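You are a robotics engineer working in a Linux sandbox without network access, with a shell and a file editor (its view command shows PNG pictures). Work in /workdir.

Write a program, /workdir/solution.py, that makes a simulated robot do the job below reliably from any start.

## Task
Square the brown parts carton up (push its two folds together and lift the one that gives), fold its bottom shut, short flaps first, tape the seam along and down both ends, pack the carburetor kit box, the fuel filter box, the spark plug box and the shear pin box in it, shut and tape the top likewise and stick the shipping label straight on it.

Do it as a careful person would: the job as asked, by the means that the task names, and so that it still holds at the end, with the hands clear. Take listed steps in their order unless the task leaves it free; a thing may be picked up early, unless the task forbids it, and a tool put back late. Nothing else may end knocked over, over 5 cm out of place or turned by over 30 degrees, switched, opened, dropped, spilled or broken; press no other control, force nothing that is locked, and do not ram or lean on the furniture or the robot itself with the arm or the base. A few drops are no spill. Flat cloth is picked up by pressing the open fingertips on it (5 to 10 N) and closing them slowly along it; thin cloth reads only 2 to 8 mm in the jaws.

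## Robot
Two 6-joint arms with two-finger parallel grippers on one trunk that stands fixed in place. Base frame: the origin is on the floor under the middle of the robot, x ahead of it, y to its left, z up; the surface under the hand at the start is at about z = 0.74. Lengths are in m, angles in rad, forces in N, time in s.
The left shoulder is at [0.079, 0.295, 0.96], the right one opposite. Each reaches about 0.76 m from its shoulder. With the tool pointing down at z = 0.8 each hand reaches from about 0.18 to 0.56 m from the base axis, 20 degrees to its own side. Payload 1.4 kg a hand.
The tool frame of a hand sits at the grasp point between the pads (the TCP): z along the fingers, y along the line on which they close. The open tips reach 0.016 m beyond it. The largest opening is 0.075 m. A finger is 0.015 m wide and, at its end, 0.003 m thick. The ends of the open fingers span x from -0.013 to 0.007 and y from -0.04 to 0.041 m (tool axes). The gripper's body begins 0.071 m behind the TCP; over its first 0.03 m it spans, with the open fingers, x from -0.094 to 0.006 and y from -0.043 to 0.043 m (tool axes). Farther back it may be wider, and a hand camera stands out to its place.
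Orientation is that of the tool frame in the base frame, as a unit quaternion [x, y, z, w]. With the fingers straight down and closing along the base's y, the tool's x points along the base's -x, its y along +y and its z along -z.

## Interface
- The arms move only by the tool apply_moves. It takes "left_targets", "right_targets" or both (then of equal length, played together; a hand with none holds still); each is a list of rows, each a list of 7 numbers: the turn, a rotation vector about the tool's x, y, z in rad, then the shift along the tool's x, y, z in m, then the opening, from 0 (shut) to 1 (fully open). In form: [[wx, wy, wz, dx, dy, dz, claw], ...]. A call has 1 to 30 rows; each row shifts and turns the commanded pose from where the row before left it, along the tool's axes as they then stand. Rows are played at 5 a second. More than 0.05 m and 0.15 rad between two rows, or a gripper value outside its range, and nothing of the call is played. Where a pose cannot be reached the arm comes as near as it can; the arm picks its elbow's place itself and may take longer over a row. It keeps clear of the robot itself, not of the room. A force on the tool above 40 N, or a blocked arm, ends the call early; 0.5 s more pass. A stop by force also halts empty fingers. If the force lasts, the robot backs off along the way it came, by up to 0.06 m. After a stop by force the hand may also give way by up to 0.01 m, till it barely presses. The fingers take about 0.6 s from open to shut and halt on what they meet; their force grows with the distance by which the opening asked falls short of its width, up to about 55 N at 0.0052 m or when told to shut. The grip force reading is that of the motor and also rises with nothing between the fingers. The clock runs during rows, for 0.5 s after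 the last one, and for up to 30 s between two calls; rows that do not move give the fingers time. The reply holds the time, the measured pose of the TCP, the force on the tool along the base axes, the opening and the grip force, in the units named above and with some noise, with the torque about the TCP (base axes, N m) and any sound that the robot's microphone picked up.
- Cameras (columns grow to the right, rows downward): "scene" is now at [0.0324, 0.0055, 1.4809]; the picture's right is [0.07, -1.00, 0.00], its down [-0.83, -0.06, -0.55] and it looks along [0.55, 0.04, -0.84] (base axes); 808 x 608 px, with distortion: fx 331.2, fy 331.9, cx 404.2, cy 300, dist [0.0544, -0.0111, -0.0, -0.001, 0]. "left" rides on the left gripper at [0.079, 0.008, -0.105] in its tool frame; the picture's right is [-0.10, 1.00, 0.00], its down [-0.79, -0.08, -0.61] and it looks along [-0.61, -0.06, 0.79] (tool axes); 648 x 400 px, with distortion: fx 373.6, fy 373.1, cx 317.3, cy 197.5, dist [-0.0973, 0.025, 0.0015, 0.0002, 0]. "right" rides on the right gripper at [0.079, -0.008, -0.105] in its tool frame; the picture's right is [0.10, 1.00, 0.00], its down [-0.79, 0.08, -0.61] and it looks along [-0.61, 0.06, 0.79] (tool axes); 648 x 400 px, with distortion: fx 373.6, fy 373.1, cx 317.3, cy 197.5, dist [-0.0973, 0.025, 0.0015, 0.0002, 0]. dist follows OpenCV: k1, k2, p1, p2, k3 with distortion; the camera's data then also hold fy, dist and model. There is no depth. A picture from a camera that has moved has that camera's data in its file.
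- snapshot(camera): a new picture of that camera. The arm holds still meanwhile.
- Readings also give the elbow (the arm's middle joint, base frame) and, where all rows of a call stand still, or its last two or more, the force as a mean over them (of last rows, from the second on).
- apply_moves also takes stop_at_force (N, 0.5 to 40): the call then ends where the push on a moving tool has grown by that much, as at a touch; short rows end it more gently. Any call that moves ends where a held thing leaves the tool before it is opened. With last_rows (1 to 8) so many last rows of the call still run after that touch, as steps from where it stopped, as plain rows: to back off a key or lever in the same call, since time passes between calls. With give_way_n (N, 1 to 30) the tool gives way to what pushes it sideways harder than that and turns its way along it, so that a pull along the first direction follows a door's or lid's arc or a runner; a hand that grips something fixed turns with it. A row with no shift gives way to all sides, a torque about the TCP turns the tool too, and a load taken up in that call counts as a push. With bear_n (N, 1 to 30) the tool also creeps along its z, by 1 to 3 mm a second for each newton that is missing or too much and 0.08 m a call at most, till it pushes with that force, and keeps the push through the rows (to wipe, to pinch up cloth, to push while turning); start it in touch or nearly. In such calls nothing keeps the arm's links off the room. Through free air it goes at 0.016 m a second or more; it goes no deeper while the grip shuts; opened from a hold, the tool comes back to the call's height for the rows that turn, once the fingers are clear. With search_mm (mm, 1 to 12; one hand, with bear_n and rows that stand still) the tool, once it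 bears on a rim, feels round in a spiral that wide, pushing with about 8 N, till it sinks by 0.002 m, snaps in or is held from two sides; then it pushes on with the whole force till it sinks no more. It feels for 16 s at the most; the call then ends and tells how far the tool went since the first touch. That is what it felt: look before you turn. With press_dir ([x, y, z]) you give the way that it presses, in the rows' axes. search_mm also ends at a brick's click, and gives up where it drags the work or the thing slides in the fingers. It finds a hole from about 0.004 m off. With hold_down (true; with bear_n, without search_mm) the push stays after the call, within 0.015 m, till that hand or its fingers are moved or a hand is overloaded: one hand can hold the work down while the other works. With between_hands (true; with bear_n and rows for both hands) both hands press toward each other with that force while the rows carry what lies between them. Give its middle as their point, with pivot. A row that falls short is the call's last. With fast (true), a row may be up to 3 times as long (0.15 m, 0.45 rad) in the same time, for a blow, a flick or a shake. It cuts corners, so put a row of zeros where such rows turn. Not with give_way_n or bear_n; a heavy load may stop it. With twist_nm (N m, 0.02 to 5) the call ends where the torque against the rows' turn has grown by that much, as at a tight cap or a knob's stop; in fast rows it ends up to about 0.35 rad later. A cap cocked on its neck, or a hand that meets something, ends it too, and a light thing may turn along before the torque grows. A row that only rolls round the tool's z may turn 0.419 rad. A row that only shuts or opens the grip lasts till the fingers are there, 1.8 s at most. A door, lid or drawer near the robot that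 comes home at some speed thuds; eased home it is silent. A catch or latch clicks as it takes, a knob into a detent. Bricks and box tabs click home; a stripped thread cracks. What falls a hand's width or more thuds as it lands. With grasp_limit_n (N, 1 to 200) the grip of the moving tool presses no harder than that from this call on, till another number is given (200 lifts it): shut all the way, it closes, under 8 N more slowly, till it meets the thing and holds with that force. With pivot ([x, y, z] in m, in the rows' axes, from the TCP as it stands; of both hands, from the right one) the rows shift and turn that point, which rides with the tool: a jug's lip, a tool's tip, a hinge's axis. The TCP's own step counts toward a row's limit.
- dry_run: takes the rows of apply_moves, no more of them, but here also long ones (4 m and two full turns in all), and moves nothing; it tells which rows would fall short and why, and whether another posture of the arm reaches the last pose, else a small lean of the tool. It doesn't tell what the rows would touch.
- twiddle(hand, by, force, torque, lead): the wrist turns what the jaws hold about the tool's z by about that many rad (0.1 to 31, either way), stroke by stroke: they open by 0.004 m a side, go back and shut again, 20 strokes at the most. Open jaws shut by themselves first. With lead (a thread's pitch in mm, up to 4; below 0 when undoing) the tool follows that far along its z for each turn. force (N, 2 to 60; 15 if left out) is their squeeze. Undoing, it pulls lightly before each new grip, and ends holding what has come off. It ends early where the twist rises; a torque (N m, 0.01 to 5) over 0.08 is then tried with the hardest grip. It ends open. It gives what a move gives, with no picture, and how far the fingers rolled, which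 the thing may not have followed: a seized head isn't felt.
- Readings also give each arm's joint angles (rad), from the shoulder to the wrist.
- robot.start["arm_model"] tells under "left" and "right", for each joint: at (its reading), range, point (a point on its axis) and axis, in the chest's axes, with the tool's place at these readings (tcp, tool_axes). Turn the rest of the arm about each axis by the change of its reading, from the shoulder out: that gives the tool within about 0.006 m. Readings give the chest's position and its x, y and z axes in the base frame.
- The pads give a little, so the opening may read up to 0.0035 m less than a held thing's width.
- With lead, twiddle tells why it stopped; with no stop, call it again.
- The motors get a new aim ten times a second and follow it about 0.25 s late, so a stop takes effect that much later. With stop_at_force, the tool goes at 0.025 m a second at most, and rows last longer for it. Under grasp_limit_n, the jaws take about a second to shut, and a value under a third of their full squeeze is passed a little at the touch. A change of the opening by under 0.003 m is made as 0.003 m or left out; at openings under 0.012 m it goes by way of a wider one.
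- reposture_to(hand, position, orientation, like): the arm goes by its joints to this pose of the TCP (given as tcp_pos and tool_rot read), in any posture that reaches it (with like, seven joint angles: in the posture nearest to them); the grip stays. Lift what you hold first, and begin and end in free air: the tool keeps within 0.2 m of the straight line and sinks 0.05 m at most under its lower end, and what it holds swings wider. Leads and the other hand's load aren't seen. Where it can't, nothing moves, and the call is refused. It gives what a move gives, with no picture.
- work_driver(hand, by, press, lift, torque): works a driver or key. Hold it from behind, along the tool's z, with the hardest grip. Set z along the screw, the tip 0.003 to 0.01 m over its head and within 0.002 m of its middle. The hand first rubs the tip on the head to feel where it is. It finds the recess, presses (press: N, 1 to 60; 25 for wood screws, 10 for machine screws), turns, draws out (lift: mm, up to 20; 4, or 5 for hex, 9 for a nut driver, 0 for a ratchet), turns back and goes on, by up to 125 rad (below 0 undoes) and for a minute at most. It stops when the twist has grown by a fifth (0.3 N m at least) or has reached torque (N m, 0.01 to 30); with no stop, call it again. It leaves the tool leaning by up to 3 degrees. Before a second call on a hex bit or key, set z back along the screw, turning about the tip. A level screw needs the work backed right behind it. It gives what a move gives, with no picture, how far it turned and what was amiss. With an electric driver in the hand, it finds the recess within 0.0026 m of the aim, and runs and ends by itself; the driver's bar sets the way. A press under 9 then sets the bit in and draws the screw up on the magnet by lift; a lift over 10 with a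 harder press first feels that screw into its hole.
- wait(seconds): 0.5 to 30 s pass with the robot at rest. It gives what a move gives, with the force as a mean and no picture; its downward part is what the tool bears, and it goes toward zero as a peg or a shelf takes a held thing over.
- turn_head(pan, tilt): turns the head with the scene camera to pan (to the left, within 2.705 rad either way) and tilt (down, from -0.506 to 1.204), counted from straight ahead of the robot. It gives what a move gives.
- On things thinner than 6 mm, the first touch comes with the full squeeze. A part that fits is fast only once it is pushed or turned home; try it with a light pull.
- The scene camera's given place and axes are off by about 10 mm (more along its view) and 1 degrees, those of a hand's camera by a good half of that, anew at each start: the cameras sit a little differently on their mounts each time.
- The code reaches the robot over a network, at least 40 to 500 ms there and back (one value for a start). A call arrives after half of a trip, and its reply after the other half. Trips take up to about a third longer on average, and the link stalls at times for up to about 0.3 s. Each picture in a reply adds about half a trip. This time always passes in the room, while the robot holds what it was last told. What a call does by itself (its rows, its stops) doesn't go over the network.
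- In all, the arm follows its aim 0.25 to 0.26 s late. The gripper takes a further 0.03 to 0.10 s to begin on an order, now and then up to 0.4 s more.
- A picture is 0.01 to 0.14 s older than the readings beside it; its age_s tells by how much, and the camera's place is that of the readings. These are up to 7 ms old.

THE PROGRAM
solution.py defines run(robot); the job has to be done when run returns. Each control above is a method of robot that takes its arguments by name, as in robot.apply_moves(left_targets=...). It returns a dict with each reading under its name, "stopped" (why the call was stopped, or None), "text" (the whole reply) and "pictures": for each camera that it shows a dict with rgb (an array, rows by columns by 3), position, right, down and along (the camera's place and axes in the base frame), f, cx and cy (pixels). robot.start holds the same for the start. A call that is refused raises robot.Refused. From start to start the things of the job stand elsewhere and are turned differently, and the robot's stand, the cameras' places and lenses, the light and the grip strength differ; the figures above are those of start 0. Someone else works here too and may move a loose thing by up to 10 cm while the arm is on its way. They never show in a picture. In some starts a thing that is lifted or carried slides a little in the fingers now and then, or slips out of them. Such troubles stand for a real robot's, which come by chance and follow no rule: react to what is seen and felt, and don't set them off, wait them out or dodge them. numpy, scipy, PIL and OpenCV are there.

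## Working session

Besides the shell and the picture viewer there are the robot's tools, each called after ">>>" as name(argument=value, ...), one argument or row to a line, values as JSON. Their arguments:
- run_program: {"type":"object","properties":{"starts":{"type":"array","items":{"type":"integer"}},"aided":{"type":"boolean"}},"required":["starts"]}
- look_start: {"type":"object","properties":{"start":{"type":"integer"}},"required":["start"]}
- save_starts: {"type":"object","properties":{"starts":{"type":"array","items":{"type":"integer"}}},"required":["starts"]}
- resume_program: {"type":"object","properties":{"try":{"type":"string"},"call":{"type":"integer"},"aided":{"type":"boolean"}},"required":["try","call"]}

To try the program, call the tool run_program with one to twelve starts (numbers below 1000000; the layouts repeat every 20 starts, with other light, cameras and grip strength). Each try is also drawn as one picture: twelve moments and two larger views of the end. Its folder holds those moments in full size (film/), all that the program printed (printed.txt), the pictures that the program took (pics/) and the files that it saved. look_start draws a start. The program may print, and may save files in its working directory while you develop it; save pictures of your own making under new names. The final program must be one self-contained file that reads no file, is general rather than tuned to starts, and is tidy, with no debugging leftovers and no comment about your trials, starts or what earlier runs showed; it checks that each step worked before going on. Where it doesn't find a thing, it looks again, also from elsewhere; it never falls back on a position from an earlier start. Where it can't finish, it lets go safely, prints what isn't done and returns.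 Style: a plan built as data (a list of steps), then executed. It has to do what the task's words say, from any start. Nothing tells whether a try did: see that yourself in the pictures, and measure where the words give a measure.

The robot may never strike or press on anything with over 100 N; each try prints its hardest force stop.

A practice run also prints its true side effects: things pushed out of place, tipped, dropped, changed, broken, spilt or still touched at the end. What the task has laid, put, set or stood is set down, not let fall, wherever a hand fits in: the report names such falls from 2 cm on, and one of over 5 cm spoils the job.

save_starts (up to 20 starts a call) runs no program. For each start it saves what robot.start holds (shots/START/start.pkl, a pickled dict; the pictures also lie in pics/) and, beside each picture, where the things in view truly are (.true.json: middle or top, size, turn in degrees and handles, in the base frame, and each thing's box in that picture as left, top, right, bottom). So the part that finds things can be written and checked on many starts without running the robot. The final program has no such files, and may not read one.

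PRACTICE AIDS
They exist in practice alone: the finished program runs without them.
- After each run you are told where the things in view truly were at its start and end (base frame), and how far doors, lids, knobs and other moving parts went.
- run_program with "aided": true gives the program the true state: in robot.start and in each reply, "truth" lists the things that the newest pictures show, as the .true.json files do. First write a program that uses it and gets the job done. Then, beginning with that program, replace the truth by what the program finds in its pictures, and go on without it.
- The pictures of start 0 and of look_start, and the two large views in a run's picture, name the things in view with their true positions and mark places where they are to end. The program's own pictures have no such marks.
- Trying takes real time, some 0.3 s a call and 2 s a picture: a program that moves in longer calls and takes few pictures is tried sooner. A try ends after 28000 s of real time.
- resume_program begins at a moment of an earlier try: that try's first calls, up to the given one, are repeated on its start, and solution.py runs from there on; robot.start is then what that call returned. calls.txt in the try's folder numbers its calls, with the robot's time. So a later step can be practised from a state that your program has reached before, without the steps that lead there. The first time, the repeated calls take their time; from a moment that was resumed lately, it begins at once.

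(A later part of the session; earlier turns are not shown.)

View /workdir/pics/a.png

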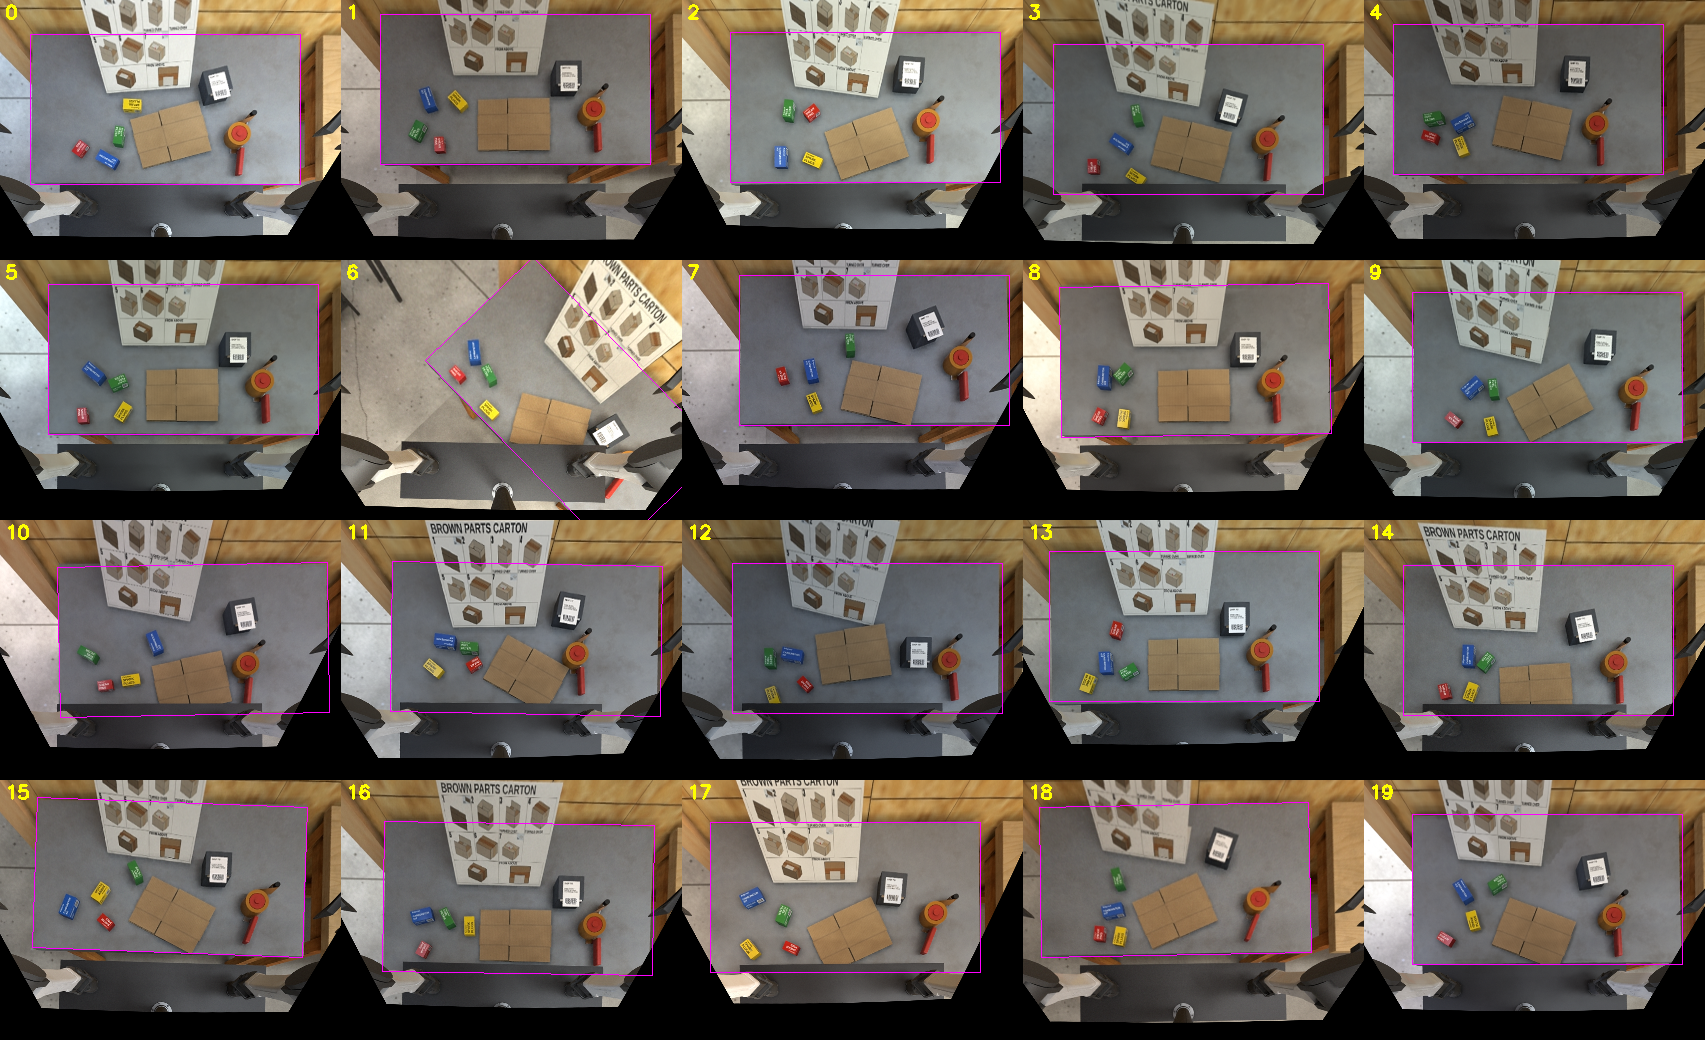

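```bash
cd /workdir; ls; wc -l src/*.py; cat /tmp/tb.py; cat dev/stub.py
```

```text
__pycache__
build
dev
pics
runs
shots
solution.py
src
start0
   148 src/10_geometry.py
   204 src/20_arm.py
   193 src/30_camera.py
   182 src/40_body.py
   419 src/50_things.py
   141 src/60_job.py
   227 src/62_square.py
   151 src/64_flaps.py
   262 src/66_tape.py
    88 src/68_turn.py
   204 src/70_pack.py
   140 src/72_label.py
   104 src/90_plan.py
  2463 total
from tops import *
import time
def find_table(view, blocks):
    """Lay the outline of the table over the edges of grey that the head sees."""
    step, depth, width = .005, 150, 270
    _, saturation, brightness = cv2.split(balanced(view))
    grey = np.minimum((.25 - saturation) / .1, (.55 - np.abs(np.log(brightness))) / .2).clip(0, 1)
    layers = np.dstack([np.log(view.rgb + 10.), grey]).astype(np.float32)
    layers[hidden(view, blocks) | binary_dilation(view.rgb.max(2) == 0, iterations=3)] = np.nan
    cells = np.arange(-200, 200) * step

    def best(bearing):
        spots = vec(.55, -.05, TABLE) + cells[:, None, None] * level(bearing) + cells[:, None] * level(bearing + 90)
        pixels = view.pixels(spots).reshape(*spots.shape[:2], 2).astype(np.float32)
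        above = cv2.remap(layers, pixels, None, cv2.INTER_LINEAR, borderValue=[np.nan] * 4)
        score = .6 * cv2.blur(np.nan_to_num(above[..., 3] - .5), (width, depth))
        for axis, half, side in ((0, depth // 2, (width, 1)), (1, width // 2, (1, depth))):
            contrast = np.minimum(np.linalg.norm(np.gradient(above[..., :3], axis=axis), axis=2) / .1, 1)
            for way in (-1, 1):
                edge = np.nan_to_num(contrast * np.roll(above[..., 3], 2 * way, axis))
                score += np.roll(cv2.blur(edge, side), -way * half, axis)
        peak = np.unravel_index(score.argmax(), score.shape)
        return score[peak], upright(spots[peak], bearing, depth * step, width * step, 0)

    return max(map(best, np.arange(-60, 61, 1.)), key=lambda pair: pair[0])
ims=[]
for s in range(20):
    fs,ck=first_views(s); v=harness.load_view([f for f in fs if 'scene' in f][-1]); job=pickle.load(open(ck,'rb'))[0]
    t=time.time(); q,b=find_table(v,[x.grown(.01) for x in job.blocks()[:-1]])
    print(s,f'{q:.2f}',b.middle[:2]-b.axes[:2,0]*.375,round(heading(b.axes[:,0])),end=' | ')
    im=top(v).copy(); c=b.corners()[[0,2,6,4]]
    cv2.polylines(im,[np.c_[(.8-c[:,1])/.005,(1.1-c[:,0])/.005].round().astype(np.int32)],True,(255,0,255),1); cv2.putText(im,str(s),(5,18),0,.6,(255,255,0),2); ims.append(im)
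print(time.time()-t)
cv2.imwrite('/workdir/pics/a.png',np.vstack([np.hstack(ims[i:i+5]) for i in range(0,20,5)])[...,::-1])
import sys; sys.path.insert(0,'/workdir/dev'); import harness
def run(robot): harness.run(robot)
```

```bash
cd /workdir; cat src/50_things.py src/60_job.py
```

```text
# ---------------------------------------------------------------------------------------------
# The things, and how to find them
# ---------------------------------------------------------------------------------------------

# Colours after balancing on the grey table: least and greatest hue, and the saturation at an edge.
BROWN = (22, 40, .22)
ORANGE = (20, 40, .56)
RED = (-18, 14, .33)
GUN_COLOURS = (-18, 40, .52)


def balanced(view):
    """Hue, saturation and brightness, such that the table is grey and of brightness 1."""
    if not hasattr(view, 'hsv'):
        spots = np.array([(x, y, TABLE) for x in np.arange(.25, .62, .01) for y in np.arange(-.6, .5, .01)])
        u, v = view.pixels(spots).round().astype(int).T
        seen = (u >= 0) & (u < view.rgb.shape[1]) & (v >= 0) & (v < view.rgb.shape[0])
        colours = view.rgb[v[seen], u[seen]][~hidden(view)[v[seen], u[seen]]] + 1.
        colours = colours[np.ptp(colours, axis=1) < .3 * colours.max(1)]
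        grey = np.median(colours, axis=0) if len(colours) > 20 else vec(115, 115, 115)
        view.hsv = cv2.cvtColor(((view.rgb + 1.) / grey).astype(np.float32), cv2.COLOR_RGB2HSV)
    return view.hsv


def outline(view, points):
    return cv2.convexHull(view.pixels(points).astype(np.float32))[:, 0]


def hidden(view, blocks=()):
    """The pixels that the robot or these blocks may cover."""
    mask = np.zeros(view.rgb.shape[:2], np.uint8)
    depths = (view.robot[:, :3] - view.place) @ view.axes[:, 2]
    for pixel, radius, depth in zip(view.pixels(view.robot[:, :3]), view.robot[:, 3], depths):
        if depth > .03:
            slant = math.hypot(1, size(view.slopes(pixel)) / 2)
            cv2.circle(mask, pixel.astype(int).tolist(), int((radius + .003) * slant / depth * view.focus[0] + 2), 1, -1)
    for block in [*blocks, *([] if view.side else [BASE_PLATE])]:
        cv2.fillConvexPoly(mask, outline(view, block.corners()).round().astype(np.int32), 1)
    return mask > 0


def tinted(view, colour):
    """For each pixel, from 1 where it has this colour to -1 where it has not."""
    low, high, edge = colour
    hue, saturation, brightness = cv2.split(balanced(view))
    inside = (high - low) / 2 - np.abs(nearest(hue, (low + high) / 2) - (low + high) / 2)
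    return np.minimum.reduce([(saturation - edge) / .12, inside / 3, (brightness - .2) / .05]).clip(-1, 1)


def without_lettering(view, evidence):
    return cv2.morphologyEx(evidence, cv2.MORPH_CLOSE, np.ones((21, 21) if view.side else (7, 7)))


def patches(evidence, least=25):
    """The pixels of each connected patch, largest first."""
    mask = cv2.morphologyEx((evidence > 0).astype(np.uint8), cv2.MORPH_CLOSE, np.ones((3, 3), np.uint8))
    _, labels, stats, _ = cv2.connectedComponentsWithStats(mask)
    order = [n for n in np.argsort(-stats[:, cv2.CC_STAT_AREA]) if n and stats[n, cv2.CC_STAT_AREA] >= least]
    return [np.argwhere(labels == n)[:, ::-1] for n in order[:12]]


def within_reach(point):
    return -.05 < point[0] < .8 and abs(point[1]) < .75


class Fit:
    """Lays the outline of a shape over the evidence in a picture.

    A shape is a function from numbers to solids, each given by its corners. `cover` tells how well
    the pixels within the outline agree, `spill` how much of its border is of the same colour, and
    `seen` how much of it is in view.
    """

    def __init__(self, view, evidence, shape, starts, steps, unknown):
        self.view, self.shape = view, shape
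        pixels = view.pixels(np.concatenate([solid for start in starts for solid in shape(start)]))
        pad = 8 + .15 * np.ptp(pixels, axis=0).max()
        self.corner = np.floor(pixels.min(0) - pad).clip(-500, 1000)
        self.extent = np.ceil(pixels.max(0) + pad - self.corner).clip(1, 900).astype(int)
        self.zoom = float(np.clip(300 / self.extent.max(), .5, 4))
        self.known, self.evidence = self.cut(~unknown), self.cut(np.where(unknown, 0, evidence))
        self.values = self.refine(np.array(max(starts, key=self.score), float), steps)
        inside = self.draw(self.values) > 127
        border = (cv2.dilate(inside.astype(np.uint8), np.ones((17, 17), np.uint8)) > 0) & ~cv2.dilate(
            inside.astype(np.uint8), np.ones((7, 7), np.uint8)).astype(bool)
        self.seen = self.known[inside].sum() / max(1, inside.sum())
        self.cover = (self.evidence[inside] > 0).sum() / max(1, self.known[inside].sum())
        self.spill = (self.evidence[border] > 0).sum() / max(1, self.known[border].sum())
        self.quality = self.cover - self.spill if self.seen > .3 else 0

    def cut(self, picture):
        return cv2.warpAffine(picture.astype(np.float32), np.c_[np.eye(2), -self.corner] * self.zoom,
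                              (self.extent * self.zoom).astype(int).tolist())

    def polygon(self, solid):
        return (((outline(self.view, solid) - self.corner) * self.zoom).clip(-5000, 5000) * 16).astype(np.int32)

    def draw(self, values):
        mask = np.zeros(self.evidence.shape, np.uint8)
        for solid in self.shape(values):
            cv2.fillConvexPoly(mask, self.polygon(solid), 255, cv2.LINE_AA, 4)
        return mask

    def score(self, values):
        return float(np.vdot(self.draw(values).astype(np.float32), self.evidence)) / 255

    def refine(self, values, steps):
        for scale in (1, .3):
            simplex = values + np.r_[[np.zeros(len(steps))], np.diag(steps) * scale]
            values = minimize(lambda tried: -self.score(tried), values, method='Nelder-Mead', options=dict(
                initial_simplex=simplex, maxfev=50 * len(steps), xatol=1, fatol=.3)).x
        return values


class CartonFit(Fit):
    """A fit of faces that are each of even brightness; later faces cover earlier ones.

    The numbers are x, y, bearing, shear and the flaps' angles. The last five leave their
    expected values only for good evidence.
    """

    def __init__(self, view, evidence, shape, starts, steps, unknown):
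        self.expected, self.shade = starts[0][3:], None
        super().__init__(view, evidence, shape, starts, steps, unknown)

    def score(self, values):
        if self.shade is None:
            self.shade = self.cut(np.log(balanced(self.view)[..., 2] + .3))
        faces = np.zeros(self.evidence.shape, np.uint8)
        for n, face in enumerate(self.shape(values), 1):
            cv2.fillConvexPoly(faces, self.polygon(face), n, cv2.LINE_8, 4)
        counted = (faces > 0) & (self.known > .9)
        labels, shade = faces[counted], self.shade[counted]
        means = np.bincount(labels, shade) / np.bincount(labels).clip(1)
        uneven = np.minimum(np.abs(shade - means[labels]) * 1.5, .6).sum()
        surprise = 25 * np.log1p(((values[3:] - self.expected) / 8) ** 2).sum() + 10 * abs(values[3])
        return float(self.evidence[counted].sum() - uneven - surprise * self.zoom ** 2)

    def refine(self, values, steps):
        values = np.r_[super().refine(values, steps)[:4], values[4:]]
        for k in range(4, len(values)):
            values = max((np.r_[values[:k], angle, values[k + 1:]] for angle in range(-40, 100, 8)), key=self.score)
        return super().refine(values, steps)


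def thickest(patch):
    """The pixel that lies deepest inside a patch."""
    corner = patch.min(0) - 1
    mask = np.zeros(np.ptp(patch, axis=0) + 3, np.uint8)
    mask[tuple((patch - corner).T)] = 1
    return corner + np.unravel_index(cv2.distanceTransform(mask, cv2.DIST_L2, 5).argmax(), mask.shape)


def search(view, evidence, shape, height, bearings, unknown, centre=lambda patch: patch.mean(0), least=.65):
    """Fit a shape of x, y and bearing to each patch that may be it; returns the best fit or None."""
    fits = []
    for patch in patches(np.where(unknown, 0, evidence)):
        middle = view.on_level(centre(patch), height)[0]
        starts = [vec(*middle[:2], bearing) for bearing in bearings]
        expected = cv2.contourArea(outline(view, np.concatenate(shape(starts[0]))))
        if within_reach(middle) and .12 < len(patch) / max(expected, 1) < 2.5:
            fits.append(Fit(view, evidence, shape, starts, (.008, .008, 8), unknown))
    best = max(fits, key=lambda fit: fit.quality * min(1, fit.seen + .3), default=None)
    return best if best and best.quality > least else None


@dataclass(eq=False)
class Box:
    name: str
    measures: tuple
    colour: tuple
    place: np.ndarray = None
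    bearing: float = 0.
    packed: bool = False

    def block(self, values=None):
        x, y, bearing = (*self.place[:2], self.bearing) if values is None else values
        return upright((x, y), bearing, *self.measures)

    def shape(self, values):
        return [self.block(values).corners()]

    def evidence(self, view):
        return without_lettering(view, tinted(view, self.colour))

    def find(self, view, blocks=()):
        fit = search(view, self.evidence(view), self.shape, TABLE + self.measures[2] * .7, range(0, 180, 15),
                     hidden(view, blocks))
        if fit:
            self.place, self.bearing = at_height(fit.values, TABLE), fit.values[2]
        return fit

    def refine(self, view):
        """Fit it again, near where it is thought to be; a small part of it in view will do."""
        fit = Fit(view, self.evidence(view), self.shape, [(*self.place[:2], self.bearing)], (.008, .008, 5), hidden(view))
        self.place, self.bearing = at_height(fit.values, TABLE), fit.values[2]
        return fit if fit.seen > .1 and fit.cover - fit.spill > .6 else None


@dataclass(eq=False)
class Gun:
    """The tape gun. Its own axes: x from the handle's middle to the roller, z up as it lies."""
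    place: np.ndarray = None
    bearing: float = 0.
    name = 'tape gun'
    HEIGHT = TABLE + .029
    ROLL = vec(.1244, .024, 0)
    ROLLER = vec(.231, -.032, 0)
    BALANCE, WEIGHT = vec(.11, .01, 0), 4.5
    SOLIDS = (Block(NOTHING, np.eye(3), vec(.06, .011, .015)).corners(),
              ROLL + [level(angle) * .054 + Z * z for angle in range(0, 360, 20) for z in (-.025, .025)])

    def point(self, own):
        return self.place + spin(Z, self.bearing) @ own

    @property
    def middle(self):
        return self.point(self.ROLL)

    def block(self):
        return upright(self.point(vec(.093, .017, 0)), self.bearing, .307, .125, .06)

    def find(self, view, blocks=()):
        def shape(values):
            return [at_height(values, self.HEIGHT) + (solid - self.ROLL) @ spin(Z, values[2]).T for solid in self.SOLIDS]

        fit = search(view, tinted(view, GUN_COLOURS), shape, self.HEIGHT, range(0, 360, 4),
                     hidden(view, blocks), thickest, .7)
        if fit:
            self.bearing = nearest(fit.values[2], -50)
            self.place = at_height(fit.values, self.HEIGHT) - spin(Z, self.bearing) @ self.ROLL
        return fit


@dataclass(eq=False)
class Label:
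    """The label, lying level. The bearing points away from the end that overhangs its feeder."""
    place: np.ndarray = None
    bearing: float = 0.
    height: float = TABLE + .075
    name = 'shipping label'
    LENGTH, WIDTH = .114, .076

    def block(self, values=None):
        x, y, bearing = (*self.place[:2], self.bearing) if values is None else values
        return upright((x, y), bearing, self.LENGTH, self.WIDTH, 0, self.height)

    def shape(self, values):
        return [self.block(values).corners()]

    def feeder(self):
        return upright(self.place + level(self.bearing) * .026, self.bearing, .125, .125, .075)

    @staticmethod
    def evidence(view):
        _, saturation, brightness = cv2.split(balanced(view))
        white = np.minimum((brightness - 1.35) / .25, (.25 - saturation) / .05).clip(-1, 1)
        return without_lettering(view, white)

    def find(self, view, blocks=()):
        fit = search(view, self.evidence(view), self.shape, self.height, range(0, 180, 15), hidden(view, blocks))
        if fit:
            self.place = at_height(fit.values, self.height)
            self.bearing = nearest(fit.values[2], heading(self.place) / 2, 180)
        return fit

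    def refine(self, view):
        """Fit it again, near where it is thought to be."""
        fit = Fit(view, self.evidence(view), self.shape, [(*self.place[:2], self.bearing)], (.008, .008, 5), hidden(view))
        self.place, self.bearing = at_height(fit.values, self.height), fit.values[2]
        return fit


@dataclass(eq=False)
class FlatCarton:
    """The folded carton. The bearing points from its bottom flaps to its top flaps."""
    place: np.ndarray = None
    bearing: float = 0.
    name = 'flat carton'

    def block(self, values=None):
        x, y, bearing = (*self.place[:2], self.bearing) if values is None else values
        return upright((x, y), bearing, .256, .361, .009)

    @property
    def middle(self):
        return self.place

    def point(self, ahead, left, up):
        return self.place + spin(Z, self.bearing) @ vec(ahead, left, up)

    def way_to(self, spot):
        return size(spot.place - self.place) + abs(spot.bearing - self.bearing) / 500

    def toward(self, spot, share):
        """Part way to a spot. It turns late, when it is clear of its old neighbours."""
        return FlatCarton(self.place + (spot.place - self.place) * share,
                          self.bearing + (spot.bearing - self.bearing) * share ** 2)

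    def find(self, view, blocks=()):
        evidence = np.minimum(tinted(view, BROWN), -tinted(view, GUN_COLOURS))
        fit = search(view, cv2.morphologyEx(evidence, cv2.MORPH_CLOSE, np.ones((5, 5))),
                     lambda values: [self.block(values).corners()], TABLE + .009, range(-90, 90, 6),
                     hidden(view, blocks))
        if fit:
            self.place, self.bearing = at_height(fit.values, TABLE), nearest(fit.values[2], 0, 180)
        return fit


@dataclass(eq=False)
class Carton:
    """The squared carton. The bearing runs along its seam, away from the robot.

    `flaps` are the angles of the near, far, left and right flap of the end that is being shut:
    0 is in line with the wall, 90 is shut. `quarters` counts the quarter turns from bottom up.
    """
    place: np.ndarray
    bearing: float
    flaps: np.ndarray
    quarters: int = 0
    shear: float = 0.
    name = 'carton'
    LENGTH, WIDTH, HEIGHT, FLAP, BOARD = .21, .15, .106, .075, .0037

    @property
    def along(self):
        return level(self.bearing)

    @property
    def across(self):
        return level(self.bearing + 90)

    @property
    def middle(self):
        return at_height(self.place, TABLE + (.129, .109, .0567)[self.quarters])

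    def point(self, along, across, up):
        """A point, counted from the middle of the shut upper face."""
        return self.middle + self.along * along + self.across * across + Z * (self.HEIGHT / 2 + self.BOARD + up)

    def block(self):
        if self.quarters == 1:
            return upright(self.place - self.along * .036, self.bearing, .19, .165, .22)
        height = self.point(0, 0, self.FLAP * max(0, *map(cos, self.flaps)))[2] - TABLE
        near, far, left, right = (self.FLAP * sin(max(0, -angle)) for angle in self.flaps)
        return upright(self.place + (self.along * (far - near) + self.across * (left - right)) / 2, self.bearing,
                       .22 + near + far, .16 + left + right, height)

    def faces(self, eye):
        """The floor, the walls and the flaps, in the order in which they cover each other."""
        rim = np.array([X * along * (self.LENGTH + self.BOARD) + level(90 + self.shear) * across * (self.WIDTH + self.BOARD)
                        + Z * self.HEIGHT for along, across in ((-1, -1), (-1, 1), (1, 1), (1, -1))]) / 2
        drop, walls, flaps = Z * (.181 if self.quarters == 0 else .109), [], []
        for k, angle in zip((0, 2, 1, 3), self.flaps):
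            a, b = rim[k], rim[(k + 1) % 4]
            walls.append([a - drop, b - drop, b, a])
            slot, rise = unit(b - a) * .002, Z * self.BOARD * (sin(angle) / 2 - (k % 2 == 0))
            a, b = a + slot + rise, b - slot + rise
            reach = (Z * cos(angle) + unit(np.cross(slot, Z)) * sin(angle)) * (self.FLAP + self.BOARD / 2 * sin(angle))
            flaps.append([a, b, b + reach, a + reach])
        axes = spin(Z, self.bearing) @ spin(Y, -90 * (self.quarters == 1))
        floor, walls, flaps = (self.middle + np.array(part) @ axes.T for part in ([rim - drop], walls, flaps))
        return [*floor, *(face for part in (walls, flaps)
                          for face in sorted(part, key=lambda face: -size(face[2:].mean(0) - eye)))]

    def find(self, view, blocks=(), clutter=False):
        def posed(values):
            return replace(self, place=at_height(values, TABLE), bearing=values[2],
                           shear=values[3] * (self.quarters != 1), flaps=values[4:] if len(values) > 4 else self.flaps)

        evidence, unknown = tinted(view, BROWN), hidden(view, blocks) | clutter
        solid = cv2.morphologyEx((evidence > 0).astype(np.uint8), cv2.MORPH_CLOSE, np.ones((5, 5), np.uint8))
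        evidence[binary_erosion(binary_fill_holes(solid), iterations=2)] = 1
        places = [view.on_level(patch.mean(0), self.point(0, 0, -.04)[2])[0]
                  for patch in patches(np.where(unknown, 0, evidence), 3000)]
        places = [self.place] + [place for place in places if size((place - self.place)[:2]) < .16]
        count = 4 if self.quarters == 1 else 8
        starts = [np.r_[place[:2], self.bearing + turn, 0, self.flaps][:count] for place in places for turn in (-15, 0, 15)]
        fit = CartonFit(view, evidence, lambda values: posed(values).faces(view.place), starts,
                        (.008, .008, 5, 5, 10, 10, 10, 10)[:count], unknown)
        vars(self).update(vars(posed(fit.values)))
        return fit

    def shows_tape(self, view, alongs, z):
        """Whether the centre line is more colourful than the card beside it, at each of these places."""
        spots = np.array([at_height(self.place + self.along * along, z) for along in alongs])
        saturation = cv2.blur(balanced(view)[..., 1], (3, 3))
        on, left, right = (saturation[tuple(view.pixels(spots + self.across * aside).round().astype(int).T[::-1])]
                           for aside in (0, .05, -.05))
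        note('tape', (on - np.maximum(left, right)) / 10)  #DEV
        return on > np.maximum(left, right) + .15


def find_leaflet(marks):
    """The leaning board with the instructions, as the plane that holds the most marks."""
    marks = marks[(marks[:, 2] > TABLE + .02) & (marks[:, 2] < TABLE + .3) & (marks[:, 0] < .9)]
    best = []
    for bearing in range(-70, 71):
        axes = spin(Z, bearing) @ spin(Y, 27)
        depths = marks @ axes[:, 0]
        for depth in np.arange(.1, .5, .004) - TABLE * sin(27) + .25:
            on = np.abs(depths - depth) < .005
            if on.sum() > len(best):
                best, found = marks[on], (axes, depth)
    if len(best) < 20:
        return None
    axes, depth = found
    across = np.percentile(best @ axes[:, 1], (3, 97)).mean()
    middle = axes @ vec(depth, across, (TABLE + .133 - depth * axes[2, 0]) / axes[2, 2])
    return Block(middle, axes, vec(.004, .23, .155))


def boxes():
    return [Box('carburetor kit box', (.100, .054, .034), (200, 245, .3)),
            Box('fuel filter box', (.085, .042, .042), (90, 150, .24)),
            Box('spark plug box', (.088, .050, .026), (41, 66, .4)),
            Box('shear pin box', (.070, .045, .030), RED)]


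# ---------------------------------------------------------------------------------------------
# The scene
# ---------------------------------------------------------------------------------------------

PARK = {side: Goal(vec(.26, side * .5, 1.03), tool(side * 30, 25), 1) for side in (1, -1)}
SURVEY = [(.24, -.26, .92, 80, 65, 95), (.48, -.28, .97, 50, 15, -50), (.41, -.12, .94, 10, 60, -110),
          (.38, -.36, .94, 10, 70, -20), (.37, -.17, .92, 10, 70, 15), (.28, .10, .91, 15, 70, 55),
          (.42, -.04, .95, -35, 70, -60), (.49, -.01, 1.04, 85, 60, 85)]
LOOKOUTS = [(0, 1.), (-.5, 1.15), (.5, 1.15), (-.9, 1.15), (.9, 1.15)]      # the head's pan and tilt
UNSEEN = [upright(vec(.55, 0), 0, .6, 1.4, .09), upright(vec(.75, 0), 0, .3, 1.4, .4)]
POSES = {'working': (vec(.41, -.04, TABLE), -33), 'turning': (vec(.42, 0, TABLE), 0), 'labelling': (vec(.44, .04, TABLE), 10)}


class Job:
    """What is known about the things on the table."""

    def __init__(self, body):
        self.body = body
        self.flat, self.carton = FlatCarton(), None
        self.gun, self.label, self.boxes = Gun(), Label(), boxes()
        self.gun_home = self.gun_spot = self.label_grip = self.leaflet = self.first_view = self.view = None
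        self.poses = POSES          # the carton's places and bearings
        self.clutter = False        # the brown pixels of the leaflet, as the head sees it

    def blocks(self, *without):
        """Blocks that fill the things which a hand must keep clear of."""
        things = [self.carton or self.flat, self.gun, *(box for box in self.boxes if not box.packed)]
        blocks = [thing.block() for thing in things if thing.place is not None and thing not in without]
        if self.label.place is not None and self.label not in without:
            blocks += [self.label.feeder(), self.label.block()]
        return blocks + [self.leaflet or UNSEEN[1]]

    def travel(self, arm, goal, *without):
        self.body.travel(arm, goal, self.blocks(*without))

    def park(self, *arms):
        for arm in arms or self.body.arms:
            if size(arm.point() - PARK[arm.side].place) > .02:
                self.travel(arm, PARK[arm.side])
            self.body.reset_aim(arm)

    def find(self, *things):
        """Find things with the head's camera; if need be, to the sides and past a stretched arm."""
        body, missing = self.body, list(things)
        for attempt, (pan, tilt) in enumerate(LOOKOUTS):
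            if attempt:
                body.call('turn_head', pan=pan, tilt=tilt)
            if abs(pan) > .5:
                arm = body.left if pan > 0 else body.right
                self.travel(arm, Goal(vec(.56, arm.side * .27, 1.1), tool(0, 70)))
            view = self.view = body.look()
            if abs(pan) > .5:
                self.park(arm)
            for thing in list(missing):
                fit = thing.find(view, [self.gun.block()] if thing in self.boxes and self.gun.place is not None else [])
                note('find', thing.name, fit and (thing.place, float(thing.bearing), round(fit.quality * 100), round(fit.seen * 100)))  #DEV
                if fit:
                    missing.remove(thing)
            if not missing:
                break
        if attempt:
            body.call('turn_head', pan=0, tilt=1.)
        if missing:
            raise Trouble(f'the {missing[0].name} is not to be seen')

    def confirm(self, thing):
        """Look past the waiting hands whether a thing is still where it was just found."""
        view, before, now = self.body.look(), replace(thing), replace(thing)
        self.view.robot = np.r_[self.view.robot, view.robot]    # so that both pictures lack the same parts
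        seen = before.find(self.view) and now.find(view)
        note('confirm', thing.name, seen and now.middle - before.middle)  #DEV
        if seen and size(now.middle - before.middle) > .015:
            raise Trouble(f'the {thing.name} has been moved')

    def on_table(self, block):
        """Whether the head saw the grey table top under this block, where nothing was in the way."""
        view = self.first_view
        spots = [block.middle + block.axes @ (block.half * (i, j, -1)) for i in (-1, 0, 1) for j in (-1, 0, 1)]
        u, v = view.pixels(spots).round().astype(int).clip(0, np.array(view.rgb.shape[1::-1]) - 1).T
        return view.table[v, u].all()

    def see_carton(self, flaps=None):
        """Find the standing carton, whose flaps should be at these angles."""
        carton = self.carton
        if flaps is not None:
            carton.flaps = np.array(flaps, float)
        self.view = self.body.look()
        fit = carton.find(self.view, [self.gun.block()] if not self.body.right.load else [], self.clutter)
        note('carton', carton.place[:2], float(carton.bearing), float(carton.shear), carton.flaps, round(fit.quality * 100), DEV.carton_error(carton))  #DEV
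        if fit.quality < .85:
            raise Trouble('the carton does not stand as it should')
        return carton


def poses_beside(label, right):
    """The carton's poses, moved left as far as the gun and the right hand need to clear the label's feeder."""
    def shifted(name, room, turn=0):
        place, bearing = POSES[name]
        poses = [(place + Y * shift, bearing + turn * shift) for shift in np.arange(0, .061, .01)]
        return max(poses, key=lambda pose: min(.03, room(*pose)))

    def gun_room(place, bearing):
        zones = upright(place, bearing, .24, .17, .1), upright(place + level(bearing) * .13, bearing, .1, .07, .1)
        return min(zone.floor_gap(label.feeder()) for zone in zones)

    def hand_room(height, pitch, place, bearing):
        hand = arm_balls(right.side, palm(right, at_height(place, height), bearing, pitch).joints(right.side), WIDEST)
        return min(label.feeder().gap(hand), label.block().gap(hand)) - .005

    return {'working': shifted('working', gun_room, 100), 'turning': shifted('turning', partial(hand_room, .8, -17)),
            'labelling': shifted('labelling', partial(hand_room, .82, 16))}


def survey(job):
    """Look round with all cameras, calibrate them and the arms, and find everything."""
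    body, views = job.body, []
    for arm in body.arms:
        body.travel(arm, PARK[arm.side], UNSEEN)
    for pan, tilt in ((.4, .9), (-.4, .9), (0, .7), (0, 1.)):
        body.call('turn_head', pan=pan, tilt=tilt)
        views.append(body.look())
    for arm in body.arms:
        for x, y, z, bearing, tilt, roll in SURVEY:
            flip = -arm.side
            body.travel(arm, Goal(vec(x, flip * y, z), tool(flip * bearing, tilt, flip * roll)), UNSEEN)
            body.wait(.5)
            views.append(body.look(arm))
        body.travel(arm, PARK[arm.side], UNSEEN)
    calibration = Calibration(views)
    body.calibrate(calibration.result())
    job.leaflet = find_leaflet(calibration.points[calibration.sure_marks()])
    job.find(job.gun, job.flat, job.label, *job.boxes)
    job.poses = poses_beside(job.label, body.right)
    view, flat = body.look(), job.flat.block()
    brown = (tinted(view, BROWN) > 0) & ~hidden(view, [flat.grown(.015)])
    _, saturation, brightness = cv2.split(balanced(view))
    things = hidden(view, [block.grown(.015) for block in job.blocks()[:-1]])
    view.table, job.first_view = binary_closing((saturation < .2) & (brightness > .5) | things, iterations=2), view
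    job.clutter = binary_dilation(brown & hidden(view, [job.leaflet or UNSEEN[1]]))
```

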